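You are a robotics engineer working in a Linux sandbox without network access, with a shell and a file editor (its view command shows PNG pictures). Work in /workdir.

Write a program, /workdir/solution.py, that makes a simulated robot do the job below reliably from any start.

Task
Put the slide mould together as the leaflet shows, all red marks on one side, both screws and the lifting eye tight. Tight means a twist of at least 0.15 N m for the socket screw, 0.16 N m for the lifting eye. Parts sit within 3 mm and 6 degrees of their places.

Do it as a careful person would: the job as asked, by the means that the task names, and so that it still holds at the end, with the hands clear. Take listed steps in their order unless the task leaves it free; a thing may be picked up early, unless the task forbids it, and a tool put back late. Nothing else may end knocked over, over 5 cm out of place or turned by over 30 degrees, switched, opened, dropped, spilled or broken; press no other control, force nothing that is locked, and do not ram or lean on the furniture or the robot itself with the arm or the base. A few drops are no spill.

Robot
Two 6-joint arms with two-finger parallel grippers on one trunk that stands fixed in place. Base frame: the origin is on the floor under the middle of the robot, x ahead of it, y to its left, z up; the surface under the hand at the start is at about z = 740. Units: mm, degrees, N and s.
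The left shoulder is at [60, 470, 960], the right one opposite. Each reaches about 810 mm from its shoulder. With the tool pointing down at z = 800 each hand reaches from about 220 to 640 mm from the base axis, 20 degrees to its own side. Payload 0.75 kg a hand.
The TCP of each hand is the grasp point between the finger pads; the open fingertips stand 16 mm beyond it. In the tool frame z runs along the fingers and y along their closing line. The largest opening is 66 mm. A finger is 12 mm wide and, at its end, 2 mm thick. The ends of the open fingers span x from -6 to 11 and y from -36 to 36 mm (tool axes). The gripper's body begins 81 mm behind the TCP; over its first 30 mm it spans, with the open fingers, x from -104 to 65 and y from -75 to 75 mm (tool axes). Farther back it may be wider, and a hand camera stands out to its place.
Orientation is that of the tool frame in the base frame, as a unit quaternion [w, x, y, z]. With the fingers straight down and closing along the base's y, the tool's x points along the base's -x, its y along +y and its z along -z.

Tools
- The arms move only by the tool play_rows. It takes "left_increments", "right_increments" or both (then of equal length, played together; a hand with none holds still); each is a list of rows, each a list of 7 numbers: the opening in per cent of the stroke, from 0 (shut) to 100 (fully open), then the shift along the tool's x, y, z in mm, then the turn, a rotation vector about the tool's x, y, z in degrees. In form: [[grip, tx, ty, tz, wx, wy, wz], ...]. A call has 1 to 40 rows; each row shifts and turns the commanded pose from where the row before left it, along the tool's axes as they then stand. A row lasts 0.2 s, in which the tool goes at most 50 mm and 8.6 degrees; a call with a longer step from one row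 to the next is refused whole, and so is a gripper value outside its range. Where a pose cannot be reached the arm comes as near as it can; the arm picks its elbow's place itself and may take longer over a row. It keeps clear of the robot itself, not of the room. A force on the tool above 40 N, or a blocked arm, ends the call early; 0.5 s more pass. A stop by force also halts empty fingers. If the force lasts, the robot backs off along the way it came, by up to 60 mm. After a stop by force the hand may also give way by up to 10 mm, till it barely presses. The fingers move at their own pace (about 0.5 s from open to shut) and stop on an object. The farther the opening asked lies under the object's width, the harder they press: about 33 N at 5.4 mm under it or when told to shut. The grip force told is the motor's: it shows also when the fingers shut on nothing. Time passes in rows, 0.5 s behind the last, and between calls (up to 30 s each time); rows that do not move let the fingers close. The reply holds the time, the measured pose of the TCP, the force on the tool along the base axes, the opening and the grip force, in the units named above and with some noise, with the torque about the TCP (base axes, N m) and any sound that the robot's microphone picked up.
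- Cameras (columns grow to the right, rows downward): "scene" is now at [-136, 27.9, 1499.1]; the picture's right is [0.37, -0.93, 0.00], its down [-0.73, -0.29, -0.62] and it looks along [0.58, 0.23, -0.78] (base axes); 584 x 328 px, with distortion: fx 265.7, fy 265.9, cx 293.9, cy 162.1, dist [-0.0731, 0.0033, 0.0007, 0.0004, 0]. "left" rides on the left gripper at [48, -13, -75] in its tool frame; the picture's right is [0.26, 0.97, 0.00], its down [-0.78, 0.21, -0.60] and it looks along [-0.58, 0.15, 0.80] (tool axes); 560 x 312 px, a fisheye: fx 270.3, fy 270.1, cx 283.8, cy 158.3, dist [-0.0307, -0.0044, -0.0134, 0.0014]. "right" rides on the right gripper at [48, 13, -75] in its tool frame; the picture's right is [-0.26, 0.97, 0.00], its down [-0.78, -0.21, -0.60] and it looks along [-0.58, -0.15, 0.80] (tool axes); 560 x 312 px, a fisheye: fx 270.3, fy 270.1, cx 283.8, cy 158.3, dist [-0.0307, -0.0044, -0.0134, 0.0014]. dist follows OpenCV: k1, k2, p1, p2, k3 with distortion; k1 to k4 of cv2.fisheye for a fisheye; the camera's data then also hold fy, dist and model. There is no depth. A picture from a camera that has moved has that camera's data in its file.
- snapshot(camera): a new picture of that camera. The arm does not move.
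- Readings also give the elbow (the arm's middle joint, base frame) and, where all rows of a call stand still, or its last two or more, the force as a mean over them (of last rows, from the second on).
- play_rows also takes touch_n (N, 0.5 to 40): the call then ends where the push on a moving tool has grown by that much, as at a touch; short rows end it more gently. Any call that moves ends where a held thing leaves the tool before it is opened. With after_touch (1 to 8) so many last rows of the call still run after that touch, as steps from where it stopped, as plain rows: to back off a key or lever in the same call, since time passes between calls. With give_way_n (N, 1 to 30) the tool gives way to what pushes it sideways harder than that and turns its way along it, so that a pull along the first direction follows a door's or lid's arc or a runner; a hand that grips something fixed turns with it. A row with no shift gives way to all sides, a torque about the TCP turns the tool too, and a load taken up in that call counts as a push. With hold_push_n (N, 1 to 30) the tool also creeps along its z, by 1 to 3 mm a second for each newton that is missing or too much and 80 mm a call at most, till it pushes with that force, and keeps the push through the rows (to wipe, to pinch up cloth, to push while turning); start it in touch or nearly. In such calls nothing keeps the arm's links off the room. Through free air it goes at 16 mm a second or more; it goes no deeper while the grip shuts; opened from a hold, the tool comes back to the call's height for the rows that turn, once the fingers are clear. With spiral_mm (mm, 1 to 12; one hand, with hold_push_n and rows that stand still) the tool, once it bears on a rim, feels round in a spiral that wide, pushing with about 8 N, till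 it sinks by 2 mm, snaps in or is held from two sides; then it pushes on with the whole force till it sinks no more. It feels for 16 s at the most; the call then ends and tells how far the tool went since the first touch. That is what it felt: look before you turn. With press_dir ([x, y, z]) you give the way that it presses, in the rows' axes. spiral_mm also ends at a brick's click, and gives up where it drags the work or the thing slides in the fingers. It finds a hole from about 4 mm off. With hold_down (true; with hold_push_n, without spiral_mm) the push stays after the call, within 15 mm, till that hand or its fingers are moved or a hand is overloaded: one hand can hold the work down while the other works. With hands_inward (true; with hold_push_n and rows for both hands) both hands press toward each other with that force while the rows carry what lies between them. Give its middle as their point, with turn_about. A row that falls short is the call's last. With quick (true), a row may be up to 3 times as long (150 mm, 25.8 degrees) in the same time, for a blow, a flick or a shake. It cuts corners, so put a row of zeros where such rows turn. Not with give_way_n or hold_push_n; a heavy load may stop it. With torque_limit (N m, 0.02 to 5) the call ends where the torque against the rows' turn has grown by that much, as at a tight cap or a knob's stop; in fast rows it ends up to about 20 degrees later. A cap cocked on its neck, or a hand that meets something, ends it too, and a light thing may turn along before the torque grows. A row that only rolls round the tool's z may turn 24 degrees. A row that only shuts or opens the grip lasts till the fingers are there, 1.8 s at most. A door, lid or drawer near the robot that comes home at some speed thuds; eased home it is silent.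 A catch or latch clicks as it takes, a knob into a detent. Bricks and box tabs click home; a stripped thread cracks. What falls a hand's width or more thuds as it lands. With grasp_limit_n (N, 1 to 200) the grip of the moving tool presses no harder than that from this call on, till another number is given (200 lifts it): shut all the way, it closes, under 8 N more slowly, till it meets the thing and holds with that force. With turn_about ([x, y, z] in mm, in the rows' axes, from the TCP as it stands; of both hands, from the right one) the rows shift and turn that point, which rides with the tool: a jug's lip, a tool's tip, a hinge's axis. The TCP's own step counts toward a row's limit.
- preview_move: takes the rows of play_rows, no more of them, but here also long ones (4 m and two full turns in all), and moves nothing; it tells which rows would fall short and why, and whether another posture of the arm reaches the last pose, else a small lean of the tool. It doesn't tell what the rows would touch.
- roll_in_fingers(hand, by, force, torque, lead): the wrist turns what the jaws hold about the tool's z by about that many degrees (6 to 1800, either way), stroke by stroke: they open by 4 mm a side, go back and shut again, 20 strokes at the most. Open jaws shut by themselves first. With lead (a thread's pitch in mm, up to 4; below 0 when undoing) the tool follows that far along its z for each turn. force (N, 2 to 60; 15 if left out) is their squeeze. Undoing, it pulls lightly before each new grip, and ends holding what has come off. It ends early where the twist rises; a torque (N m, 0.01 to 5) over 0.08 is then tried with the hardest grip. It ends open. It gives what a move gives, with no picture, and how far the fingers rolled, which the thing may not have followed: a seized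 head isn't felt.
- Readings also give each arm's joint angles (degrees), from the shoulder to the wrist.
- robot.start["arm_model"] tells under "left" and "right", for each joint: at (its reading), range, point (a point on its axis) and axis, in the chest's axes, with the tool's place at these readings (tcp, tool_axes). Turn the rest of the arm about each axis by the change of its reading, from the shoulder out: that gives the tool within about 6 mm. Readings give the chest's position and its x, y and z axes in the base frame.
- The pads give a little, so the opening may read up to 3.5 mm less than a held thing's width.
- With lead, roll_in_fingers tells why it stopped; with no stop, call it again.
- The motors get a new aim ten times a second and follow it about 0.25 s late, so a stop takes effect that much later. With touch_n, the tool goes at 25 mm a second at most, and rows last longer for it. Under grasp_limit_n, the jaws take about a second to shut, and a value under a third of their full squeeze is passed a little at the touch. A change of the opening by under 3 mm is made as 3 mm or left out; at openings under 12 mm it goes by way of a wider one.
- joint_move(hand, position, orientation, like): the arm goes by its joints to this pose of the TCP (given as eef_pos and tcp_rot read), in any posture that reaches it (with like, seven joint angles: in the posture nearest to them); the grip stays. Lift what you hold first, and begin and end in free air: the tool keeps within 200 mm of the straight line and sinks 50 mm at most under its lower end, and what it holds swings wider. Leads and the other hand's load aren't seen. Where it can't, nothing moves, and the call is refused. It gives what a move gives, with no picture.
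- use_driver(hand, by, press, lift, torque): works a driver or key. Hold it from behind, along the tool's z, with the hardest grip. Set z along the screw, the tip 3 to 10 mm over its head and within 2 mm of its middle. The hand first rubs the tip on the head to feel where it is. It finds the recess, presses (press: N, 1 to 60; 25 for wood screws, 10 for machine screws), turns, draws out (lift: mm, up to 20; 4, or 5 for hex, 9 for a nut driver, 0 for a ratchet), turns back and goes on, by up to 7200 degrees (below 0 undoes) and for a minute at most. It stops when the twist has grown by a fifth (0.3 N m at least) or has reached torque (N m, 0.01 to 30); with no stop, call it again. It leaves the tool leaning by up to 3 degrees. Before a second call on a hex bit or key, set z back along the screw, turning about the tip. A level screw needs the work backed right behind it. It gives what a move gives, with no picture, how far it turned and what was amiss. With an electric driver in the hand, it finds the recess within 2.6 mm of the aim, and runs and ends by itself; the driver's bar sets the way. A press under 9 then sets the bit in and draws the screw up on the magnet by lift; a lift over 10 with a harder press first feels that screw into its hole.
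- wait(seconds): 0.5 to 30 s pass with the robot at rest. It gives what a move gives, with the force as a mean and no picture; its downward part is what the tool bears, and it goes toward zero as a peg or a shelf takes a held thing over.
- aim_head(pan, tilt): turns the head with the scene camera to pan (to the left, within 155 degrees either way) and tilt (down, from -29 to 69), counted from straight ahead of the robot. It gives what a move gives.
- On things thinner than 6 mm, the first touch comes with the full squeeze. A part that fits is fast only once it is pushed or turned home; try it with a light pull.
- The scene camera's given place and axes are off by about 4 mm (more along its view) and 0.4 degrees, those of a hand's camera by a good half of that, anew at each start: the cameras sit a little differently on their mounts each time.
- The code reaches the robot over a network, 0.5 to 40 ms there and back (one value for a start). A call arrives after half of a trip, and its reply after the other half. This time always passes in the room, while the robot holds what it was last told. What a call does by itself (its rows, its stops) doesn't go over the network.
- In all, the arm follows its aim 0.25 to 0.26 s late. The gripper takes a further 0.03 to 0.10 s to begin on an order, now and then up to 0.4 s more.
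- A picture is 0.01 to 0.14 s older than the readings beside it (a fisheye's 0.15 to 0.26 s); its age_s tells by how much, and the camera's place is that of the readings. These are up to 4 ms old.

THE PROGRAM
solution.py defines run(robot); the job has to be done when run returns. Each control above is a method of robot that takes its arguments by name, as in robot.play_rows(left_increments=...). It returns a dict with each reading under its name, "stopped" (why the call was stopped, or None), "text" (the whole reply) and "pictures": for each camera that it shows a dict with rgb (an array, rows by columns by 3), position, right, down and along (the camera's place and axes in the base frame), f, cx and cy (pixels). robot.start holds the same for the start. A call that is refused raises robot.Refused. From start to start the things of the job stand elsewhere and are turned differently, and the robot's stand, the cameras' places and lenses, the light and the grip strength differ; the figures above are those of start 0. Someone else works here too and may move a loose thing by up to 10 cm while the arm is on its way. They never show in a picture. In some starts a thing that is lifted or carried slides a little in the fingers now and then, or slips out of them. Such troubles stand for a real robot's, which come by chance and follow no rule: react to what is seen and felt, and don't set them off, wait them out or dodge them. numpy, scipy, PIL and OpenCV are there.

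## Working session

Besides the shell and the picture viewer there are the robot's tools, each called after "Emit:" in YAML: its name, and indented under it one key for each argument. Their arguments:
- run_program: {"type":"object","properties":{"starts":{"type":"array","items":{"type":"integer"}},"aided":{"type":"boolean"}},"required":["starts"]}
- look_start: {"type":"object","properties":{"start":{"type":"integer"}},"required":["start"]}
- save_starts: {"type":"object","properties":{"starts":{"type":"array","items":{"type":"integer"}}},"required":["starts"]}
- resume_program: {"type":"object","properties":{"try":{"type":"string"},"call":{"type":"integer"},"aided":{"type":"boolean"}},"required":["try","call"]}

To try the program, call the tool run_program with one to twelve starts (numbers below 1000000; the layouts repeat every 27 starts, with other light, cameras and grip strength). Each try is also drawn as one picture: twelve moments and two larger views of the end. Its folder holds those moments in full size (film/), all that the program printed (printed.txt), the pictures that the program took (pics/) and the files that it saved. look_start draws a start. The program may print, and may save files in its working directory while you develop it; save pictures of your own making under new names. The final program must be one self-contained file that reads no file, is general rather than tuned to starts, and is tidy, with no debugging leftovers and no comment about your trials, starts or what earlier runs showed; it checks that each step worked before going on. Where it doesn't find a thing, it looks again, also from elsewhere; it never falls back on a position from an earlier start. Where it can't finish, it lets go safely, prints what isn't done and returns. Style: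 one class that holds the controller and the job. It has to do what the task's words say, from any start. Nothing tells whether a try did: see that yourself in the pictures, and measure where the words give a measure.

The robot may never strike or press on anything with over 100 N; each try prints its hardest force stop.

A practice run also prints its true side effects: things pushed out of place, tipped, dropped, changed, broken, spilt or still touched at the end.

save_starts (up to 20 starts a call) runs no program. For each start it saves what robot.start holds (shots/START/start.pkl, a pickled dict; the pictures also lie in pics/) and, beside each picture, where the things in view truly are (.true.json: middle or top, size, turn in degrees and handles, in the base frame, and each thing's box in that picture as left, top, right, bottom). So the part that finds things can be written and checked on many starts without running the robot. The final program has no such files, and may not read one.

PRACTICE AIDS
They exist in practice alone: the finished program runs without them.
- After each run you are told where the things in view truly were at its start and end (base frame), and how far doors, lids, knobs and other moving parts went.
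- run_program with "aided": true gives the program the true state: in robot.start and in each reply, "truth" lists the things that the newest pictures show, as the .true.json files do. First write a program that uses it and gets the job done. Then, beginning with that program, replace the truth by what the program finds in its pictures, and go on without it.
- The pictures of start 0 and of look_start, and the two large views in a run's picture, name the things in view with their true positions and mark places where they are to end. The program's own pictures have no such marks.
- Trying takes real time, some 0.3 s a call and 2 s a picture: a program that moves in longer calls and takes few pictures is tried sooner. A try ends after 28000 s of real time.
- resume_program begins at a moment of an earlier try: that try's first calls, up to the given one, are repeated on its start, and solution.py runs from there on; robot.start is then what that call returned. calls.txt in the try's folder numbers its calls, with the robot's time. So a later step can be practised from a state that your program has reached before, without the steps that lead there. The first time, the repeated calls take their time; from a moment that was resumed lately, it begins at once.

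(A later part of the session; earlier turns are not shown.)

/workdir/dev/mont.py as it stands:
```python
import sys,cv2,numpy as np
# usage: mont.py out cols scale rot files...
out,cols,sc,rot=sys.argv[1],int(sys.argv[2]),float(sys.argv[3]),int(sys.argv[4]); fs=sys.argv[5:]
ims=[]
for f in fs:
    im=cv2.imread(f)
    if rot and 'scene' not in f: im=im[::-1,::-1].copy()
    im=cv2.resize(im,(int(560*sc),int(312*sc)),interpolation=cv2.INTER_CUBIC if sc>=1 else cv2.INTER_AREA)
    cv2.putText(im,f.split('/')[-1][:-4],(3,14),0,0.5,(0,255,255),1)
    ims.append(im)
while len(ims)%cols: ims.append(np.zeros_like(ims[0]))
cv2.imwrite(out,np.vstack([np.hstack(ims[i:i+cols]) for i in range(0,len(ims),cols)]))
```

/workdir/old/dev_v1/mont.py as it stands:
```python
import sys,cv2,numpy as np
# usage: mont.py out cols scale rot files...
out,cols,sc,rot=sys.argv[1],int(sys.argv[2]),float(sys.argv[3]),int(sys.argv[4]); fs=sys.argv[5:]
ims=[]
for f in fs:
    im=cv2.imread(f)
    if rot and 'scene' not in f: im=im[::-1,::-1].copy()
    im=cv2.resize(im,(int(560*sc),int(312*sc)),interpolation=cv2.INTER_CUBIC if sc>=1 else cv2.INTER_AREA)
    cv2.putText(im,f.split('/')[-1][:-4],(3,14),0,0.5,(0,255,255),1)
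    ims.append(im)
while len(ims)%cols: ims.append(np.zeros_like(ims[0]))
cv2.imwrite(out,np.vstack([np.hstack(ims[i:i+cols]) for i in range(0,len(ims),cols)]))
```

Emit:
run_program:
  starts: [0,3,5,7,8,10,13,15,17,20,21,25]
  aided: true

```text
start 0: the program ran to its end; ended at 1581 s after 886 calls; force stops 0; side effects: show leaflet is still touched; picture: runs/037_start0/film.png
truly, at the start (base frame, mm): mould base middle [425.0, 85.0, 756.0], turned 98.0 degrees; tread insert middle [279.0, -179.0, 744.0], turned -97.0 degrees; size plug middle [462.0, -298.0, 767.0], turned -89.0 degrees; date plug middle [463.0, -348.0, 767.0], turned -89.0 degrees; guide pin middle [560.0, -196.0, 775.0], turned -89.0 degrees; guide pin middle [561.0, -246.0, 775.0], turned -89.0 degrees; guide pin middle [562.0, -296.0, 775.0], turned -89.0 degrees; guide pin middle [563.0, -346.0, 775.0], turned -89.0 degrees; cavity plate middle [292.0, 364.0, 753.0], turned -100.0 degrees; last core middle [383.0, -151.0, 753.0], turned -86.0 degrees; top plate middle [479.0, 362.0, 755.0], turned -88.0 degrees; sprue bush middle [507.0, -89.0, 753.0], turned 46.0 degrees; washer middle [458.0, -198.0, 771.0], turned -89.0 degrees; washer middle [459.0, -248.0, 771.0], turned -89.0 degrees; socket screw middle [510.0, -197.0, 770.0], turned -89.0 degrees; socket screw middle [511.0, -247.0, 770.0], turned -89.0 degrees
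truly, at the end (base frame, mm): mould base middle [425.0, 85.0, 756.0], turned 98.0 degrees; guide pin middle [396.0, -20.0, 777.0], turned -49.0 degrees; guide pin middle [481.0, -8.0, 777.0], turned -50.0 degrees; cavity plate middle [425.0, 85.0, 778.0], turned 98.0 degrees; top plate middle [425.0, 86.0, 806.0], turned 97.0 degrees; sprue bush middle [430.0, 41.0, 804.0], turned 128.0 degrees; washer middle [457.0, -198.0, 771.0], turned -89.0 degrees; lifting eye middle [414.0, 171.0, 818.0], turned 133.0 degrees; leaflet middle [717.0, 617.0, 873.0], turned -88.0 degrees; short divider middle [390.0, 550.0, 792.0], turned 0.0 degrees; pink right-foot toddler slide middle [490.0, 700.0, 764.0], turned 86.0 degrees; short divider middle [390.0, 585.0, 792.0], turned 0.0 degrees; wide slotted block middle [390.0, 585.0, 751.0], turned 0.0 degrees; short divider middle [390.0, 620.0, 792.0], turned 0.0 degrees; orange right-foot toddler slide middle [490.0, 790.0, 764.0], turned -88.0 degrees; purple left-foot toddler slide middle [310.0, 700.0, 764.0], turned 94.0 degrees
t=1581 cpu=90 done=12 549:the left arm did not get there: out of reach; 563:the right arm did not get there: out of reach; 746:the fingers did not close on the washer as they should; 760:the fingers did not close on the washer as they should; 774:the fingers did not close on the washer as they should; 815:the washer slipped out of the fingers; 886:the washer is nowhere to be seen

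start 3: the program ran to its end; ended at 2618 s after 1462 calls; force stops 0; side effects: none; picture: runs/037_start3/film.png
truly, at the start (base frame, mm): mould base middle [475.0, 147.0, 756.0], turned 3.0 degrees; tread insert middle [259.0, -51.0, 744.0], turned -94.0 degrees; size plug middle [483.0, -168.0, 767.0], turned -83.0 degrees; date plug middle [488.0, -218.0, 767.0], turned -83.0 degrees; guide pin middle [570.0, -57.0, 775.0], turned -83.0 degrees; guide pin middle [576.0, -107.0, 775.0], turned -83.0 degrees; guide pin middle [582.0, -157.0, 775.0], turned -83.0 degrees; guide pin middle [588.0, -206.0, 775.0], turned -83.0 degrees; cavity plate middle [312.0, 491.0, 753.0], turned -91.0 degrees; last core middle [380.0, -52.0, 753.0], turned -99.0 degrees; top plate middle [497.0, 374.0, 755.0], turned 104.0 degrees; sprue bush middle [547.0, 52.0, 753.0], turned -107.0 degrees; lifting eye middle [634.0, -155.0, 748.0], turned 153.0 degrees; hex key middle [267.0, 128.0, 759.0], turned -122.0 degrees; key rest middle [267.0, 128.0, 748.0], turned -122.0 degrees; parts rack middle [529.0, -138.0, 755.0], turned -83.0 degrees
truly, at the end (base frame, mm): mould base middle [476.0, 147.0, 756.0], turned 2.0 degrees; guide pin middle [573.0, 194.0, 776.0], turned -54.0 degrees; guide pin middle [577.0, 108.0, 777.0], turned -32.0 degrees; guide pin middle [374.0, 186.0, 777.0], turned -54.0 degrees; cavity plate middle [476.0, 147.0, 778.0], turned 2.0 degrees; top plate middle [474.0, 148.0, 806.0], turned 2.0 degrees; sprue bush middle [430.0, 147.0, 804.0], turned -75.0 degrees; washer middle [473.0, 194.0, 804.0], turned 110.0 degrees; socket screw middle [474.0, 193.0, 786.0], turned 138.0 degrees; socket screw middle [478.0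, 101.0, 786.0], turned -98.0 degrees; lifting eye middle [559.0, 152.0, 818.0], turned 151.0 degrees; short divider middle [390.0, 700.0, 792.0], turned 0.0 degrees; short divider middle [390.0, 735.0, 792.0], turned 0.0 degrees; short divider middle [390.0, 770.0, 792.0], turned 0.0 degrees; wide slotted block middle [390.0, 735.0, 751.0], turned 0.0 degrees; purple left-foot toddler slide middle [310.0, 850.0, 764.0], turned 94.0 degrees
The mould is put together.
t=2618 cpu=112 done=16 858:NOTHOME washer; 889:NOTHOME washer; 1070:NOTHOME screw; 1269:the screw does not go in; 1287:the fingers did not close on the screw as they should

start 5: the program ran to its end; ended at 1546 s after 897 calls; force stops 0; side effects: none; picture: runs/037_start5/film.png
truly, at the start (base frame, mm): mould base middle [470.0, 224.0, 756.0], turned -136.0 degrees; tread insert middle [268.0, 2.0, 744.0], turned -73.0 degrees; size plug middle [482.0, -151.0, 767.0], turned -100.0 degrees; date plug middle [473.0, -200.0, 767.0], turned -100.0 degrees; guide pin middle [598.0, -70.0, 775.0], turned -100.0 degrees; guide pin middle [589.0, -119.0, 775.0], turned -100.0 degrees; guide pin middle [580.0, -168.0, 775.0], turned -100.0 degrees; guide pin middle [572.0, -218.0, 775.0], turned -100.0 degrees; cavity plate middle [283.0, 496.0, 753.0], turned -89.0 degrees; last core middle [368.0, -83.0, 753.0], turned -94.0 degrees; top plate middle [476.0, 494.0, 755.0], turned 110.0 degrees; sprue bush middle [427.0, 57.0, 753.0], turned -146.0 degrees; washer middle [489.0, -101.0, 771.0], turned -100.0 degrees; socket screw middle [548.0, -61.0, 770.0], turned -100.0 degrees; socket screw middle [540.0, -111.0, 770.0], turned -100.0 degrees; lifting eye middle [500.0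, 44.0, 748.0], turned 156.0 degrees
truly, at the end (base frame, mm): mould base middle [470.0, 224.0, 756.0], turned -136.0 degrees; tread insert middle [471.0, 224.0, 769.0], turned -136.0 degrees; size plug middle [506.0, 258.0, 770.0], turned -46.0 degrees; guide pin middle [368.0, 185.0, 777.0], turned -58.0 degrees; guide pin middle [572.0, 261.0, 777.0], turned -35.0 degrees; guide pin middle [513.0, 324.0, 776.0], turned -12.0 degrees; cavity plate middle [470.0, 222.0, 778.0], turned -136.0 degrees; last core middle [473.0, 222.0, 799.0], turned -138.0 degrees; top plate middle [326.0, 427.0, 755.0], turned 90.0 degrees; sprue bush middle [365.0, 90.0, 752.0], turned -118.0 degrees; washer middle [496.0, -53.0, 771.0], turned -101.0 degrees; washer middle [486.0, -103.0, 771.0], turned -101.0 degrees; socket screw middle [547.0, -63.0, 770.0], turned -101.0 degrees; socket screw middle [537.0, -112.0, 770.0], turned -101.0 degrees; lifting eye middle [500.0, 44.0, 748.0], turned 156.0 degrees; short divider middle [390.0, 700.0, 792.0], turned 0.0 degrees
t=1546 cpu=157 done=9 572:the core slipped out of the fingers; 593:BAD core (array([-0.77,  3.52]), np.float64(-1.0), 3); 616:the base is not where it was; 677:the base is nowhere to be seen; 732:the base is nowhere to be seen; 787:the base is nowhere to be seen; 842:the base is nowhere to be seen; 897:the base is nowhere to be seen

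start 7: the program ran to its end; ended at 2216 s after 1206 calls; force stops 0; side effects: none; picture: runs/037_start7/film.png
truly, at the start (base frame, mm): mould base middle [429.0, 144.0, 756.0], turned 4.0 degrees; tread insert middle [277.0, -233.0, 744.0], turned -49.0 degrees; size plug middle [498.0, -288.0, 767.0], turned -89.0 degrees; date plug middle [499.0, -338.0, 767.0], turned -89.0 degrees; guide pin middle [596.0, -186.0, 775.0], turned -89.0 degrees; guide pin middle [597.0, -236.0, 775.0], turned -89.0 degrees; guide pin middle [598.0, -286.0, 775.0], turned -89.0 degrees; guide pin middle [599.0, -336.0, 775.0], turned -89.0 degrees; cavity plate middle [279.0, 371.0, 753.0], turned -79.0 degrees; last core middle [408.0, -256.0, 753.0], turned 89.0 degrees; top plate middle [450.0, 371.0, 755.0], turned -92.0 degrees; sprue bush middle [396.0, -47.0, 753.0], turned -73.0 degrees; washer middle [494.0, -188.0, 771.0], turned -89.0 degrees; socket screw middle [546.0, -187.0, 770.0], turned -89.0 degrees; socket screw middle [547.0, -237.0, 770.0], turned -89.0 degrees; lifting eye middle [468.0, -74.0, 748.0], turned 31.0 degrees
truly, at the end (base frame, mm): mould base middle [430.0, 143.0, 756.0], turned 4.0 degrees; guide pin middle [527.0, 193.0, 777.0], turned -30.0 degrees; guide pin middle [327.0, 180.0, 777.0], turned -30.0 degrees; guide pin middle [333.0, 94.0, 776.0], turned -30.0 degrees; cavity plate middle [431.0, 144.0, 778.0], turned 4.0 degrees; top plate middle [431.0, 144.0, 806.0], turned 4.0 degrees; sprue bush middle [387.0, 141.0, 804.0], turned -40.0 degrees; washer middle [428.0, 189.0, 804.0], turned 69.0 degrees; socket screw middle [427.0, 189.0, 786.0], turned -155.0 degrees; lifting eye middle [516.0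, 149.0, 818.0], turned 140.0 degrees; short divider middle [340.0, 585.0, 792.0], turned 0.0 degrees; short divider middle [340.0, 620.0, 792.0], turned 0.0 degrees; short divider middle [340.0, 550.0, 792.0], turned 0.0 degrees; wide slotted block middle [340.0, 585.0, 751.0], turned 0.0 degrees; purple left-foot toddler slide middle [260.0, 700.0, 764.0], turned 94.0 degrees; green left-foot toddler slide middle [260.0, 790.0, 764.0], turned -94.0 degrees
The mould is put together.
t=2215 cpu=87 done=16

start 8: the program ran to its end; ended at 1166 s after 692 calls; force stops 0; side effects: none; picture: runs/037_start8/film.png
truly, at the start (base frame, mm): mould base middle [412.0, 239.0, 756.0], turned 95.0 degrees; tread insert middle [255.0, -50.0, 744.0], turned -77.0 degrees; size plug middle [471.0, -132.0, 767.0], turned -93.0 degrees; date plug middle [468.0, -182.0, 767.0], turned -93.0 degrees; guide pin middle [576.0, -37.0, 775.0], turned -93.0 degrees; guide pin middle [573.0, -87.0, 775.0], turned -93.0 degrees; guide pin middle [571.0, -137.0, 775.0], turned -93.0 degrees; guide pin middle [568.0, -187.0, 775.0], turned -93.0 degrees; cavity plate middle [324.0, 535.0, 753.0], turned -68.0 degrees; last core middle [377.0, -126.0, 753.0], turned 103.0 degrees; top plate middle [502.0, 504.0, 755.0], turned -92.0 degrees; sprue bush middle [712.0, -183.0, 753.0], turned -171.0 degrees; washer middle [472.0, -82.0, 771.0], turned -93.0 degrees; socket screw middle [526.0, -35.0, 770.0], turned -93.0 degrees; socket screw middle [524.0, -85.0, 770.0], turned -93.0 degrees; lifting eye middle [669.0, -73.0, 748.0], turned 5.0 degrees
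truly, at the end (base frame, mm): mould base middle [412.0, 239.0, 756.0], turned 95.0 degrees; cavity plate middle [412.0, 239.0, 778.0], turned 95.0 degrees; top plate middle [412.0, 240.0, 806.0], turned 96.0 degrees; sprue bush middle [712.0, -183.0, 753.0], turned -171.0 degrees; washer middle [474.0, -32.0, 771.0], turned -94.0 degrees; washer middle [471.0, -82.0, 771.0], turned -94.0 degrees; socket screw middle [526.0, -35.0, 770.0], turned -94.0 degrees; socket screw middle [523.0, -85.0, 770.0], turned -94.0 degrees; lifting eye middle [669.0, -71.0, 748.0], turned 6.0 degrees; parts rack middle [521.0, -110.0, 755.0], turned -94.0 degrees; short divider middle [390.0, 700.0, 792.0], turned 0.0 degrees; short divider middle [390.0, 735.0, 792.0], turned 0.0 degrees; short divider middle [390.0, 770.0, 792.0], turned 0.0 degrees; wide slotted block middle [390.0, 735.0, 751.0], turned 0.0 degrees; leaflet middle [749.0, 300.0, 873.0], turned -85.0 degrees; purple left-foot toddler slide middle [310.0, 850.0, 764.0], turned 94.0 degrees
t=1166 cpu=244 done=10 689:the fingers did not close on the eye as they should; 692:there is no way to take the eye to its place; 692:there is no way to take the eye to its place; 692:there is no way to take the eye to its place; 692:there is no way to take the eye to its place; 692:there is no way to take the eye to its place; 692:there is no way to take the eye to its place

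start 10: the program ran to its end; ended at 1107 s after 537 calls; force stops 0; side effects: none; picture: runs/037_start10/film.png
truly, at the start (base frame, mm): mould base middle [438.0, 100.0, 756.0], turned -105.0 degrees; tread insert middle [217.0, -84.0, 744.0], turned -87.0 degrees; size plug middle [429.0, -266.0, 767.0], turned -83.0 degrees; date plug middle [436.0, -316.0, 767.0], turned -83.0 degrees; guide pin middle [516.0, -154.0, 775.0], turned -83.0 degrees; guide pin middle [522.0, -204.0, 775.0], turned -83.0 degrees; guide pin middle [529.0, -253.0, 775.0], turned -83.0 degrees; guide pin middle [535.0, -303.0, 775.0], turned -83.0 degrees; cavity plate middle [256.0, 383.0, 753.0], turned -92.0 degrees; last core middle [329.0, -160.0, 753.0], turned -96.0 degrees; top plate middle [420.0, 381.0, 755.0], turned -78.0 degrees; sprue bush middle [249.0, -276.0, 753.0], turned -81.0 degrees; washer middle [415.0, -167.0, 771.0], turned -83.0 degrees; washer middle [421.0, -217.0, 771.0], turned -83.0 degrees; socket screw middle [466.0, -160.0, 770.0], turned -83.0 degrees; socket screw middle [473.0, -210.0, 770.0], turned -83.0 degrees
truly, at the end (base frame, mm): mould base middle [438.0, 100.0, 756.0], turned -105.0 degrees; tread insert middle [217.0, -84.0, 744.0], turned -87.0 degrees; size plug middle [429.0, -266.0, 767.0], turned -83.0 degrees; guide pin middle [516.0, -154.0, 775.0], turned -83.0 degrees; guide pin middle [522.0, -204.0, 775.0], turned -83.0 degrees; guide pin middle [529.0, -253.0, 775.0], turned -83.0 degrees; guide pin middle [535.0, -303.0, 775.0], turned -83.0 degrees; cavity plate middle [256.0, 383.0, 753.0], turned -92.0 degrees; last core middle [329.0, -160.0, 753.0], turned -96.0 degrees; top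 plate middle [420.0, 381.0, 755.0], turned -78.0 degrees; sprue bush middle [249.0, -276.0, 753.0], turned -81.0 degrees; washer middle [415.0, -167.0, 771.0], turned -83.0 degrees; washer middle [421.0, -217.0, 771.0], turned -83.0 degrees; lifting eye middle [247.0, -95.0, 753.0], turned -89.0 degrees; short divider middle [340.0, 600.0, 792.0], turned 0.0 degrees; short divider middle [340.0, 635.0, 792.0], turned 0.0 degrees
t=1106 cpu=88 done=0 205:the insert is nowhere to be seen; 256:the insert is nowhere to be seen; 311:the insert is nowhere to be seen; 368:the insert is nowhere to be seen; 428:the insert is nowhere to be seen; 485:the insert is nowhere to be seen; 537:the insert is nowhere to be seen

start 13: the program ran to its end; ended at 2080 s after 1233 calls; force stops 1, the hardest at 40 N; side effects: none; picture: runs/037_start13/film.png
truly, at the start (base frame, mm): mould base middle [396.0, 37.0, 756.0], turned -88.0 degrees; tread insert middle [270.0, -185.0, 744.0], turned -74.0 degrees; size plug middle [470.0, -230.0, 767.0], turned -90.0 degrees; date plug middle [470.0, -280.0, 767.0], turned -90.0 degrees; guide pin middle [570.0, -130.0, 775.0], turned -90.0 degrees; guide pin middle [570.0, -180.0, 775.0], turned -90.0 degrees; guide pin middle [570.0, -230.0, 775.0], turned -90.0 degrees; guide pin middle [570.0, -280.0, 775.0], turned -90.0 degrees; cavity plate middle [295.0, 438.0, 753.0], turned -83.0 degrees; last core middle [383.0, -214.0, 753.0], turned 88.0 degrees; top plate middle [494.0, 374.0, 755.0], turned 103.0 degrees; sprue bush middle [638.0, -189.0, 753.0], turned -177.0 degrees; washer middle [468.0, -130.0, 771.0], turned -90.0 degrees; washer middle [468.0, -180.0, 771.0], turned -90.0 degrees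; socket screw middle [520.0, -130.0, 770.0], turned -90.0 degrees; socket screw middle [520.0, -180.0, 770.0], turned -90.0 degrees
truly, at the end (base frame, mm): mould base middle [396.0, 37.0, 756.0], turned -88.0 degrees; guide pin middle [437.0, 139.0, 777.0], turned -32.0 degrees; cavity plate middle [396.0, 38.0, 778.0], turned -88.0 degrees; top plate middle [398.0, 39.0, 806.0], turned -88.0 degrees; sprue bush middle [397.0, 84.0, 804.0], turned -129.0 degrees; washer middle [362.0, 45.0, 804.0], turned 69.0 degrees; socket screw middle [332.0, -120.0, 745.0], turned 75.0 degrees; lifting eye middle [400.0, -46.0, 818.0], turned 122.0 degrees; hex key middle [261.0, 70.0, 759.0], turned -99.0 degrees; key rest middle [261.0, 70.0, 748.0], turned -99.0 degrees; parts rack middle [518.0, -208.0, 755.0], turned -90.0 degrees; short divider middle [390.0, 600.0, 792.0], turned 0.0 degrees; short divider middle [390.0, 635.0, 792.0], turned 0.0 degrees; short divider middle [390.0, 670.0, 792.0], turned 0.0 degrees; wide slotted block middle [390.0, 635.0, 751.0], turned 0.0 degrees; purple left-foot toddler slide middle [310.0, 750.0, 764.0], turned 94.0 degrees
t=2080 cpu=114 done=14 679:NOTHOME washer; 692:the fingers did not close on the washer as they should; 720:NOTHOME washer; 917:the screw cannot be put in as it now hangs; 934:the fingers did not close on the screw as they should; 1071:the screw does not go in; 1084:the screw is not where it was; 1179:the screw is not in its place; 1233:the right arm did not get there: out of reach

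start 15: the program ran to its end; ended at 2589 s after 1396 calls; force stops 0; side effects: show leaflet is still touched; picture: runs/037_start15/film.png
truly, at the start (base frame, mm): mould base middle [466.0, 221.0, 756.0], turned -145.0 degrees; tread insert middle [273.0, 7.0, 744.0], turned -72.0 degrees; size plug middle [470.0, -130.0, 767.0], turned -90.0 degrees; date plug middle [470.0, -180.0, 767.0], turned -90.0 degrees; guide pin middle [570.0, -30.0, 775.0], turned -90.0 degrees; guide pin middle [570.0, -80.0, 775.0], turned -90.0 degrees; guide pin middle [570.0, -130.0, 775.0], turned -90.0 degrees; guide pin middle [570.0, -180.0, 775.0], turned -90.0 degrees; cavity plate middle [326.0, 523.0, 753.0], turned -89.0 degrees; last core middle [380.0, -128.0, 753.0], turned -91.0 degrees; top plate middle [482.0, 506.0, 755.0], turned -99.0 degrees; sprue bush middle [442.0, -247.0, 753.0], turned 58.0 degrees; washer middle [468.0, -30.0, 771.0], turned -90.0 degrees; socket screw middle [520.0, -30.0, 770.0], turned -90.0 degrees; socket screw middle [520.0, -80.0, 770.0], turned -90.0 degrees; lifting eye middle [667.0, -103.0, 748.0], turned 84.0 degrees
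truly, at the end (base frame, mm): mould base middle [466.0, 221.0, 756.0], turned -145.0 degrees; cavity plate middle [467.0, 220.0, 778.0], turned -145.0 degrees; top plate middle [466.0, 220.0, 806.0], turned -146.0 degrees; sprue bush middle [502.0, 245.0, 804.0], turned 154.0 degrees; socket screw middle [518.0, -34.0, 770.0], turned -95.0 degrees; socket screw middle [511.0, -86.0, 771.0], turned -94.0 degrees; lifting eye middle [396.0, 172.0, 818.0], turned -41.0 degrees; short divider middle [390.0, 700.0, 792.0], turned 0.0 degrees; short divider middle [390.0, 735.0, 792.0], turned 0.0 degrees; wide slotted block middle [390.0, 735.0, 751.0], turned 0.0 degrees; leaflet middle [712.0, 310.0, 873.0], turned -90.0 degrees; leaflet middle [704.0, 817.0, 873.0], turned -90.0 degrees; short divider middle [390.0, 770.0, 792.0], turned 0.0 degrees; pink right-foot toddler slide middle [490.0, 850.0, 764.0], turned 86.0 degrees; orange right-foot toddler slide middle [490.0, 940.0, 764.0], turned -88.0 degrees; purple left-foot toddler slide middle [310.0, 850.0, 764.0], turned 94.0 degrees
t=2589 cpu=195 done=14 638:the fingers did not get down to the eye; 858:the fingers did not close on the washer as they should; 944:the screw is not where it was; 1074:the screw is nowhere to be seen; 1201:the screw is nowhere to be seen; 1275:the screw is not where it was; 1396:the screw is nowhere to be seen

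start 17: the program ran to its end; ended at 1634 s after 960 calls; force stops 0; side effects: none; picture: runs/037_start17/film.png
truly, at the start (base frame, mm): mould base middle [460.0, 121.0, 756.0], turned -12.0 degrees; tread insert middle [266.0, -108.0, 744.0], turned -92.0 degrees; size plug middle [470.0, -130.0, 767.0], turned -90.0 degrees; date plug middle [470.0, -180.0, 767.0], turned -90.0 degrees; guide pin middle [570.0, -30.0, 775.0], turned -90.0 degrees; guide pin middle [570.0, -80.0, 775.0], turned -90.0 degrees; guide pin middle [570.0, -130.0, 775.0], turned -90.0 degrees; guide pin middle [570.0, -180.0, 775.0], turned -90.0 degrees; cavity plate middle [285.0, 543.0, 753.0], turned -98.0 degrees; last core middle [392.0, -102.0, 753.0], turned -94.0 degrees; top plate middle [502.0, 448.0, 755.0], turned 77.0 degrees; sprue bush middle [629.0, 26.0, 753.0], turned 153.0 degrees; washer middle [468.0, -30.0, 771.0], turned -90.0 degrees; washer middle [468.0, -80.0, 771.0], turned -90.0 degrees; socket screw middle [520.0, -30.0, 770.0], turned -90.0 degrees; socket screw middle [520.0, -80.0, 770.0], turned -90.0 degrees
truly, at the end (base frame, mm): mould base middle [460.0, 121.0, 756.0], turned -12.0 degrees; guide pin middle [566.0, 142.0, 777.0], turned -148.0 degrees; guide pin middle [371.0, 185.0, 777.0], turned -44.0 degrees; cavity plate middle [459.0, 122.0, 778.0], turned -12.0 degrees; top plate middle [458.0, 123.0, 806.0], turned -12.0 degrees; sprue bush middle [449.0, 259.0, 753.0], turned 108.0 degrees; socket screw middle [518.0, -32.0, 770.0], turned -91.0 degrees; socket screw middle [517.0, -82.0, 770.0], turned -91.0 degrees; lifting eye middle [581.0, -251.0, 748.0], turned -107.0 degrees; short divider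 middle [390.0, 700.0, 792.0], turned 0.0 degrees; short divider middle [390.0, 735.0, 792.0], turned 0.0 degrees; hex key middle [300.0, 298.0, 759.0], turned -84.0 degrees; key rest middle [300.0, 298.0, 748.0], turned -84.0 degrees; wide slotted block middle [390.0, 735.0, 751.0], turned 0.0 degrees; short divider middle [390.0, 770.0, 792.0], turned 0.0 degrees; leaflet middle [713.0, 277.0, 873.0], turned -88.0 degrees
t=1633 cpu=114 done=10 382:the pin slipped out of the fingers; 680:the eye is nowhere to be seen; 740:the eye is nowhere to be seen; 795:the eye is nowhere to be seen; 850:the eye is nowhere to be seen; 908:the eye is nowhere to be seen; 960:the eye is nowhere to be seen

start 20: the program ran to its end; ended at 866 s after 491 calls; force stops 0; side effects: none; picture: runs/037_start20/film.png
truly, at the start (base frame, mm): mould base middle [413.0, 145.0, 756.0], turned 11.0 degrees; tread insert middle [200.0, -80.0, 744.0], turned -89.0 degrees; size plug middle [420.0, -190.0, 767.0], turned -90.0 degrees; date plug middle [420.0, -240.0, 767.0], turned -90.0 degrees; guide pin middle [520.0, -90.0, 775.0], turned -90.0 degrees; guide pin middle [520.0, -140.0, 775.0], turned -90.0 degrees; guide pin middle [520.0, -190.0, 775.0], turned -90.0 degrees; guide pin middle [520.0, -240.0, 775.0], turned -90.0 degrees; cavity plate middle [285.0, 413.0, 753.0], turned -96.0 degrees; last core middle [320.0, -118.0, 753.0], turned -97.0 degrees; top plate middle [473.0, 384.0, 755.0], turned -84.0 degrees; sprue bush middle [480.0, -3.0, 753.0], turned -87.0 degrees; washer middle [418.0, -90.0, 771.0], turned -90.0 degrees; washer middle [418.0, -140.0, 771.0], turned -90.0 degrees; socket screw middle [470.0, -140.0, 770.0], turned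 -90.0 degrees; lifting eye middle [506.0, -290.0, 748.0], turned -116.0 degrees
truly, at the end (base frame, mm): mould base middle [413.0, 145.0, 756.0], turned 11.0 degrees; tread insert middle [200.0, -80.0, 744.0], turned -89.0 degrees; size plug middle [420.0, -190.0, 767.0], turned -90.0 degrees; date plug middle [420.0, -240.0, 767.0], turned -90.0 degrees; guide pin middle [520.0, -90.0, 775.0], turned -90.0 degrees; guide pin middle [520.0, -140.0, 775.0], turned -90.0 degrees; guide pin middle [520.0, -190.0, 775.0], turned -90.0 degrees; guide pin middle [520.0, -240.0, 775.0], turned -90.0 degrees; cavity plate middle [285.0, 413.0, 753.0], turned -96.0 degrees; last core middle [320.0, -118.0, 753.0], turned -97.0 degrees; top plate middle [473.0, 384.0, 755.0], turned -84.0 degrees; sprue bush middle [480.0, -3.0, 753.0], turned -87.0 degrees; washer middle [418.0, -90.0, 771.0], turned -90.0 degrees; washer middle [418.0, -140.0, 771.0], turned -90.0 degrees; socket screw middle [470.0, -90.0, 770.0], turned -90.0 degrees; socket screw middle [470.0, -140.0, 770.0], turned -90.0 degrees
t=866 cpu=85 done=0 185:the insert is nowhere to be seen; 237:the insert is nowhere to be seen; 283:the insert is nowhere to be seen; 335:the insert is nowhere to be seen; 381:the insert is nowhere to be seen; 436:the insert is nowhere to be seen; 491:the insert is nowhere to be seen

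start 21: the program ran to its end; ended at 2048 s after 1118 calls; force stops 1, the hardest at 40 N; side effects: mould bolt0 is still touched; picture: runs/037_start21/film.png
truly, at the start (base frame, mm): mould base middle [411.0, 82.0, 756.0], turned -36.0 degrees; tread insert middle [233.0, -208.0, 744.0], turned -93.0 degrees; size plug middle [409.0, -303.0, 767.0], turned -98.0 degrees; date plug middle [403.0, -352.0, 767.0], turned -98.0 degrees; guide pin middle [522.0, -217.0, 775.0], turned -98.0 degrees; guide pin middle [515.0, -267.0, 775.0], turned -98.0 degrees; guide pin middle [509.0, -316.0, 775.0], turned -98.0 degrees; guide pin middle [502.0, -366.0, 775.0], turned -98.0 degrees; cavity plate middle [274.0, 394.0, 753.0], turned -82.0 degrees; last core middle [313.0, -223.0, 753.0], turned 87.0 degrees; top plate middle [449.0, 366.0, 755.0], turned -81.0 degrees; sprue bush middle [628.0, -343.0, 753.0], turned -94.0 degrees; washer middle [421.0, -204.0, 771.0], turned -98.0 degrees; washer middle [414.0, -253.0, 771.0], turned -98.0 degrees; socket screw middle [473.0, -211.0, 770.0], turned -98.0 degrees; socket screw middle [466.0, -260.0, 770.0], turned -98.0 degrees
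truly, at the end (base frame, mm): mould base middle [411.0, 83.0, 756.0], turned -36.0 degrees; guide pin middle [517.0, 59.0, 777.0], turned -31.0 degrees; guide pin middle [467.0, -11.0, 777.0], turned -70.0 degrees; guide pin middle [355.0, 176.0, 777.0], turned -44.0 degrees; cavity plate middle [411.0, 82.0, 778.0], turned -36.0 degrees; top plate middle [411.0, 81.0, 806.0], turned -36.0 degrees; sprue bush middle [375.0, 107.0, 804.0], turned -157.0 degrees; washer middle [438.0, 119.0, 804.0], turned -103.0 degrees; washer middle [383.0, 44.0, 804.0], turned -37.0 degrees; socket screw middle [438.0, 120.0, 786.0], turned -54.0 degrees; socket screw middle [384.0, 46.0, 786.0], turned -44.0 degrees; lifting eye middle [480.0, 31.0, 818.0], turned 129.0 degrees; leaflet middle [689.0, 107.0, 873.0], turned -85.0 degrees; key rest middle [195.0, -2.0, 748.0], turned -94.0 degrees; hex key middle [197.0, -1.0, 759.0], turned -95.0 degrees; parts rack middle [461.0, -286.0, 755.0], turned -98.0 degrees
t=2048 cpu=87 done=15 675:the bush slipped out of the fingers; 777:the fingers did not close on the washer as they should; 794:the washer slipped out of the fingers; 826:the washer slipped out of the fingers; 962:the fingers lost the screw while turning it; 987:the fingers lost the screw while turning it; 1118:the fingers lost the screw while turning it

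start 25: the program ran to its end; ended at 1676 s after 1008 calls; force stops 0; side effects: none; picture: runs/037_start25/film.png
truly, at the start (base frame, mm): mould base middle [462.0, 142.0, 756.0], turned 150.0 degrees; tread insert middle [267.0, -137.0, 744.0], turned -102.0 degrees; size plug middle [479.0, -225.0, 767.0], turned -84.0 degrees; date plug middle [484.0, -275.0, 767.0], turned -84.0 degrees; guide pin middle [568.0, -116.0, 775.0], turned -84.0 degrees; guide pin middle [573.0, -166.0, 775.0], turned -84.0 degrees; guide pin middle [578.0, -216.0, 775.0], turned -84.0 degrees; guide pin middle [583.0, -265.0, 775.0], turned -84.0 degrees; cavity plate middle [297.0, 437.0, 753.0], turned -95.0 degrees; last core middle [356.0, -169.0, 753.0], turned -89.0 degrees; top plate middle [460.0, 405.0, 755.0], turned 95.0 degrees; sprue bush middle [556.0, -329.0, 753.0], turned -55.0 degrees; washer middle [467.0, -126.0, 771.0], turned -84.0 degrees; washer middle [472.0, -176.0, 771.0], turned -84.0 degrees; socket screw middle [519.0, -121.0, 770.0], turned -84.0 degrees; socket screw middle [524.0, -171.0, 770.0], turned -84.0 degrees
truly, at the end (base frame, mm): mould base middle [462.0, 142.0, 756.0], turned 150.0 degrees; guide pin middle [354.0, 154.0, 777.0], turned -41.0 degrees; guide pin middle [527.0, 54.0, 777.0], turned -41.0 degrees; cavity plate middle [461.0, 141.0, 778.0], turned 150.0 degrees; top plate middle [461.0, 140.0, 806.0], turned 150.0 degrees; sprue bush middle [500.0, 118.0, 804.0], turned -31.0 degrees; washer middle [359.0, -13.0, 741.0], turned -35.0 degrees; socket screw middle [518.0, -121.0, 770.0], turned -84.0 degrees; socket screw middle [523.0, -171.0, 770.0], turned -84.0 degrees; lifting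 eye middle [387.0, 183.0, 818.0], turned -46.0 degrees; key rest middle [259.0, 53.0, 748.0], turned -100.0 degrees; hex key middle [259.0, 53.0, 759.0], turned -100.0 degrees; parts rack middle [526.0, -196.0, 755.0], turned -84.0 degrees; leaflet middle [732.0, 184.0, 873.0], turned -97.0 degrees
t=1676 cpu=90 done=13 162:the size plug is not where it was; 683:the left arm did not get there: out of reach; 895:the washer slipped out of the fingers; 921:the fingers did not close on the washer as they should; 980:the fingers did not close on the washer as they should; 994:the fingers did not close on the washer as they should; 1008:the fingers did not close on the washer as they should
```

```bash
cd /workdir
cat dev/ex.sh; bash dev/ex.sh 037_start20 50 110 "insert" 200 | head -14; echo; bash dev/ex.sh 037_start10 50 110 "insert" 200 | head -10;  echo; bash dev/ex.sh 037_start17 50 130 "eye" 200 | head -12
```

```text
#!/bin/bash
# ex.sh run lo hi [pattern] [width]
awk -v a=$2 -v b=$3 '$1>=a && $1<=b' /workdir/runs/$1/out.txt | grep -E "${4:-.}" | sed -E 's/ +/ /g; s/\[ /[/g; s/\. /.0 /g' | cut -c1-${5:-170}
52 guesses insert hand (634,538 -159 e10 c64) (629,553 -146 e8 c56) (624,524 169 e4 c58) (590,515 126 e8 c46) dT [434.4 618.0 ] yaw -70 tilt 0 foot 0(0)
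55 guesses insert hand (563,562 -28 e9 c55) (568,544 -14 e2 c62) (570,532 19 e2 c55) (574,522 45 e4 c50) dT [363.7 642.2] yaw 60 tilt 0 foot 0(0)
58 guesses insert hand (633,542 -158 e7 c61) (623,550 -136 e9 c54) (574,541 1 e8 c53) (632,527 174 e6 c54) dT [433.2 622.0 ] yaw -69 tilt 0 foot 0(0)
61 guesses insert hand (628,549 -145 e11 c56) (621,535 168 e12 c49) (632,532 -160 e6 c59) (578,541 -19 e5 c49) dT [428.6 629.6] yaw -56 tilt 0 foot 0(0)
64 guesses insert hand (604,513 109 e9 c52) (569,548 -14 e3 c60) (575,527 30 e6 c54) (559,532 4 e3 c58) dT [404.8 593.2] yaw -161 tilt 0 foot 0(0)
67 guesses insert hand (204,-77 -88 e76 c67) (197,-147 76 e18 c57) (186,-145 49 e16 c51) (188,-132 25 e16 c51) (219,-144 120 e10 c59) dT [4.8 2.0 ] yaw 0 tilt 0 foot 0(0)
70 guesses insert hand (204,-77 -88 e83 c68) (209,-79 94 e18 c69) (224,-79 -103 e10 c62) (216,-58 -69 e8 c57) dT [4.9 2.6] yaw 0 tilt 0 foot 0(0)
74 guesses insert hand (212,-75 -77 e33 c29) (215,-76 98 e16 c15) (224,-87 -99 e9 c22) (227,-57 -91 e9 c17) dT [12.5 5.0 ] yaw 11 tilt 0 foot 0(0)
77 guesses insert hand (698,-340 -176 e14 c56) (695,-335 1 e6 c63) (651,-327 -5 e2 c56) (680,-323 -10 e0 c56) (640,-324 5 e0 c52) dT [498.5 -260.2] yaw -87 tilt 0 foot 0(0)
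80 guesses insert hand (193,-12 -65 e23 c46) (213,-111 119 e26 c38) (203,-73 103 e19 c52) (205,-85 112 e18 c43) (210,-69 -79 e16 c44) dT [-6.6 67.3] yaw 23 tilt 0 foot 0(0)
83 guesses insert hand (631,112 -120 e18 c36) (597,119 87 e10 c44) (607,108 102 e10 c41) (602,118 -84 e6 c44) (599,53 96 e7 c41) dT [431.5 192.0 ] yaw -31 tilt 0 foot 0(0)
86 guesses insert hand (283,313 119 e6 c7) (319,308 115 e7 c3) (235,319 64 e6 c5) (293,313 -55 e6 c2) (251,320 84 e6 c3) dT [83.3 394.0 ] yaw -151 tilt 0 foot 0(0)
89 guesses insert hand (622,115 -87 e18 c39) (601,120 86 e14 c44) (601,222 -82 e13 c38) (599,177 -83 e12 c39) (600,119 -84 e10 c43) dT [422.4 195.6] yaw 1 tilt 0 foot 0(0)
93 guesses insert hand (175,194 89 e37 c11) (169,195 56 e33 c10) (193,183 102 e24 c13) (195,206 99 e20 c13) (181,211 50 e12 c10) dT [-24.9 274.8] yaw 178 tilt 0 foot 0(0)

52 guesses insert hand (238,-83 -104 e22 c56) (259,-95 -135 e17 c57) (258,-99 -168 e17 c44) (264,-105 -153 e14 c51) dT [21.1 0.5] yaw -17 tilt 0 foot 0(0)
55 guesses insert hand (637,485 -168 e13 c54) (630,505 -144 e11 c56) (624,486 -160 e5 c60) (629,469 164 e8 c53) dT [420.9 569.9] yaw -81 tilt 0 foot 0(0)
58 guesses insert hand (228,-105 -80 e17 c43) (264,-99 -139 e15 c43) (242,-141 136 e11 c43) (223,-146 83 e10 c41) dT [11.8 -21.1] yaw 6 tilt 0 foot 0(0)
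61 guesses insert hand (573,493 1 e6 c59) (604,473 138 e9 c48) (563,503 -19 e3 c53) (565,473 24 e3 c50) dT [357.0 577.] yaw 88 tilt 0 foot 0(0)
64 guesses insert hand (634,495 -157 e10 c61) (615,503 -128 e7 c49) (619,481 159 e5 c51) (612,467 143 e6 c46) dT [417.3 579.4] yaw -70 tilt 0 foot 0(0)
67 guesses insert hand (222,-80 -86 e86 c67) (238,-82 -104 e25 c56) (227,-82 91 e17 c50) (255,-91 -128 e14 c56) (263,-100 -144 e14 c50) dT [5.6 3.6] yaw 0 tilt 0 foot 0(0)
71 guesses insert hand (567,-400 -34 e14 c26) (587,-399 -65 e5 c36) (565,-380 -50 e7 c29) (592,-419 -54 e1 c39) (584,-377 -75 e6 c28) dT [350.4 -316.2] yaw 52 tilt 0 foot 0(0)
74 guesses insert hand (230,-78 -77 e37 c45) (226,-138 59 e24 c37) (227,-79 93 e20 c39) (215,-128 40 e18 c34) (239,-133 100 e18 c31) dT [13.1 5.1] yaw 9 tilt 0 foot 0(0)
77 guesses insert hand (584,81 86 e12 c45) (590,79 -84 e7 c45) (618,71 -121 e11 c38) (598,64 99 e5 c42) (611,6 114 e5 c42) dT [367.1 165.6] yaw 173 tilt 0 foot 0(0)
80 guesses insert hand (240,319 19 e12 c8) (228,305 35 e12 c6) (281,301 144 e4 c8) (267,305 130 e3 c8) (271,291 134 e4 c7) dT [23.4 403.4] yaw 106 tilt 0 foot 0(0)

64 guesses eye scene (634,64 33 e25 c48) (511,338 107 e33 c38) (609,471 -31 e17 c49) (621,82 -135 e15 c52) (248,580 -39 e18 c48) T?
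67 guesses eye hand (632,62 10 e14 c51) (624,88 -148 e5 c50) (666,55 -59 e3 c46) (617,89 -31 e2 c46) T?
70 guesses eye hand (513,342 93 e8 c57) (516,353 31 e6 c56) (475,309 -14 e1 c0) (476,307 -150 e0 c0) (477,307 -105 e0 c0) T?
73 guesses eye hand (608,473 -47 e8 c50) (606,470 -131 e4 c46) (612,453 -150 e2 c49) (610,457 -30 e0 c48) (578,503 45 e4 c18) T?
76 guesses eye hand (611,445 -33 e4 c52) (607,374 -151 e5 c48) (607,372 -18 e4 c46) (612,386 -30 e1 c51) T?
79 guesses eye hand (622,164 -150 e3 c49) (622,145 -148 e3 c47) (619,147 -30 e1 c48) (618,127 -30 e0 c50) (581,145 46 e11 c9) T?
82 guesses eye hand (177,-144 -26 e19 c47) (177,-129 -26 e18 c44) (177,-80 -25 e15 c49) (175,-168 -11 e12 c53) (178,-143 -151 e14 c49) T?
85 guesses eye hand (585,-239 -46 e46 c33) (576,-242 61 e29 c49) (577,-238 16 e25 c39) (578,-224 121 e17 c28) (560,-205 119 e15 c26) T?
89 guesses eye hand (575,-237 12 e39 c45) (580,-238 -28 e36 c47) (570,-247 105 e29 c47) (571,-242 56 e28 c46) (571,-204 79 e11 c0) T?
92 guesses eye hand (177,-97 -29 e20 c50) (174,-69 3 e18 c53) (181,-77 -176 e17 c52) (348,105 16 e20 c46) (168,-83 -121 e16 c45) T?
95 guesses eye hand (368,97 -82 e19 c43) (363,106 -12 e17 c43) (700,57 -63 e9 c26) (689,61 -76 e9 c21) (701,67 -92 e7 c23) T?
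98 guesses eye hand (177,71 -152 e18 c63) (170,145 34 e20 c58) (171,132 148 e19 c57) (176,86 -150 e18 c58) (178,136 -153 e15 c61) T?
```

View /workdir/runs/037_start7/film.png

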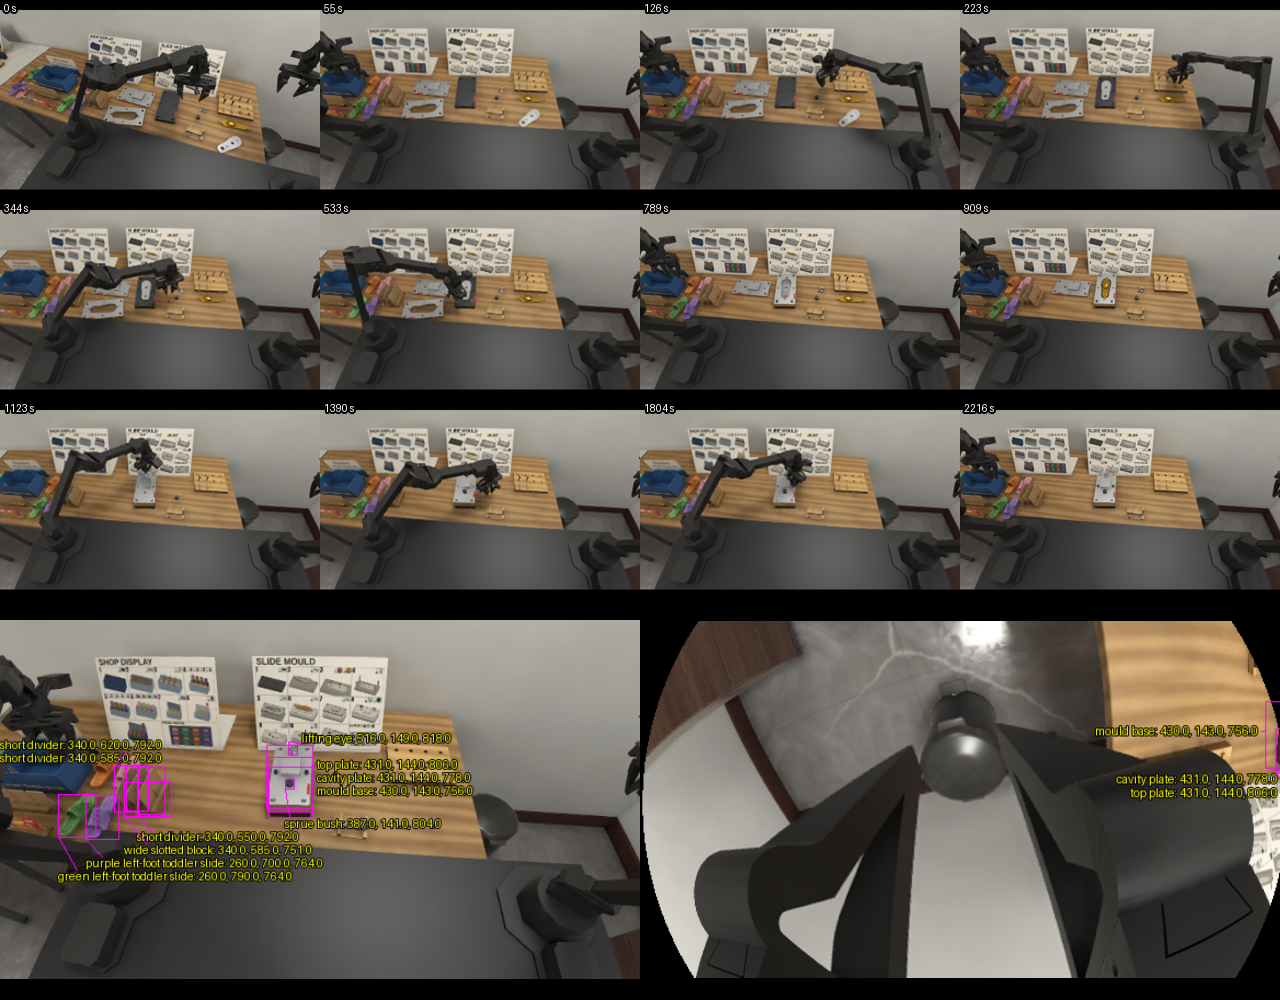

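```bash
cd /workdir; ls runs/037_start20/dbg | sed -n 14,24p; ls runs/037_start10/dbg | grep insert | head -12 | tr '\n' ' '; python3 dev/mont.py v/m.jpg 3 0.42 0 runs/037_start20/dbg/0067_guess_insert.jpg runs/037_start20/dbg/0070_guess_insert.jpg runs/037_start20/dbg/0074_guess_insert.jpg runs/037_start10/dbg/0052_guess_insert.jpg runs/037_start10/dbg/0067_guess_insert.jpg runs/037_start10/dbg/0074_guess_insert.jpg runs/037_start17/dbg/0085_guess_eye.jpg runs/037_start17/dbg/0089_guess_eye.jpg runs/037_start17/dbg/0064_guess_eye.jpg; bash dev/ex.sh 037_start10 45 75 "" 150
```

```text
0038_first_rack.jpg
0041_first_core.jpg
0044_first_base.jpg
0047_first_base.jpg
0049_guess_insert.jpg
0052_guess_insert.jpg
0055_guess_insert.jpg
0058_guess_insert.jpg
0061_guess_insert.jpg
0064_guess_insert.jpg
0067_guess_insert.jpg
0049_guess_insert.jpg 0052_guess_insert.jpg 0055_guess_insert.jpg 0058_guess_insert.jpg 0061_guess_insert.jpg 0064_guess_insert.jpg 0067_guess_insert.jpg 0071_guess_insert.jpg 0074_guess_insert.jpg 0077_guess_insert.jpg 0080_guess_insert.jpg 0083_guess_insert.jpg 47 first base 0.76 [243] [-0.61 -10.11 1.7 -0.18 1.76 2.14] dT [-2.3 10.9] yaw 2 tilt 0 foot 0(1)
47 misfits [0.4 0.61 0.49 0.28 0.38 0.36 0.41 0.48 0.17 0.33 0.25 0.32]
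47 zeros left [-0.67 -0.13 -0.12 1.11 0.09 -0.37] [2.11 4.23 -0.07 -0.21 0.15 0.0 ]
47 zeros right [0.58 0.05 -0.19 -1.56 1.75 2.9 ] [10.47 4.62 0.71 -0.04 0.04 0.0 ]
49 scene camera [0.81 0.87 0.91 0.82 0.79 0.85 0.78 0.75 0.79 0.79 0.79 0.39 0.54 0.72 0.69]
49 guesses insert scene (245,-82 -93 e31 c69) (629,498 -156 e19 c65) (626,487 167 e22 c60) (235,-72 -67 e22 c59) (241,-135 98 e22 c57) dT [28.4 1.1] y
52 guesses insert hand (238,-83 -104 e22 c56) (259,-95 -135 e17 c57) (258,-99 -168 e17 c44) (264,-105 -153 e14 c51) dT [21.1 0.5] yaw -17 tilt 0 foot 
55 guesses insert hand (637,485 -168 e13 c54) (630,505 -144 e11 c56) (624,486 -160 e5 c60) (629,469 164 e8 c53) dT [420.9 569.9] yaw -81 tilt 0 foot 0
58 guesses insert hand (228,-105 -80 e17 c43) (264,-99 -139 e15 c43) (242,-141 136 e11 c43) (223,-146 83 e10 c41) dT [11.8 -21.1] yaw 6 tilt 0 foot 0(
61 guesses insert hand (573,493 1 e6 c59) (604,473 138 e9 c48) (563,503 -19 e3 c53) (565,473 24 e3 c50) dT [357.0 577.] yaw 88 tilt 0 foot 0(0)
64 guesses insert hand (634,495 -157 e10 c61) (615,503 -128 e7 c49) (619,481 159 e5 c51) (612,467 143 e6 c46) dT [417.3 579.4] yaw -70 tilt 0 foot 0(0
67 guesses insert hand (222,-80 -86 e86 c67) (238,-82 -104 e25 c56) (227,-82 91 e17 c50) (255,-91 -128 e14 c56) (263,-100 -144 e14 c50) dT [5.6 3.6] y
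71 guesses insert hand (567,-400 -34 e14 c26) (587,-399 -65 e5 c36) (565,-380 -50 e7 c29) (592,-419 -54 e1 c39) (584,-377 -75 e6 c28) dT [350.4 -316.2
74 guesses insert hand (230,-78 -77 e37 c45) (226,-138 59 e24 c37) (227,-79 93 e20 c39) (215,-128 40 e18 c34) (239,-133 100 e18 c31) dT [13.1 5.1] yaw
```

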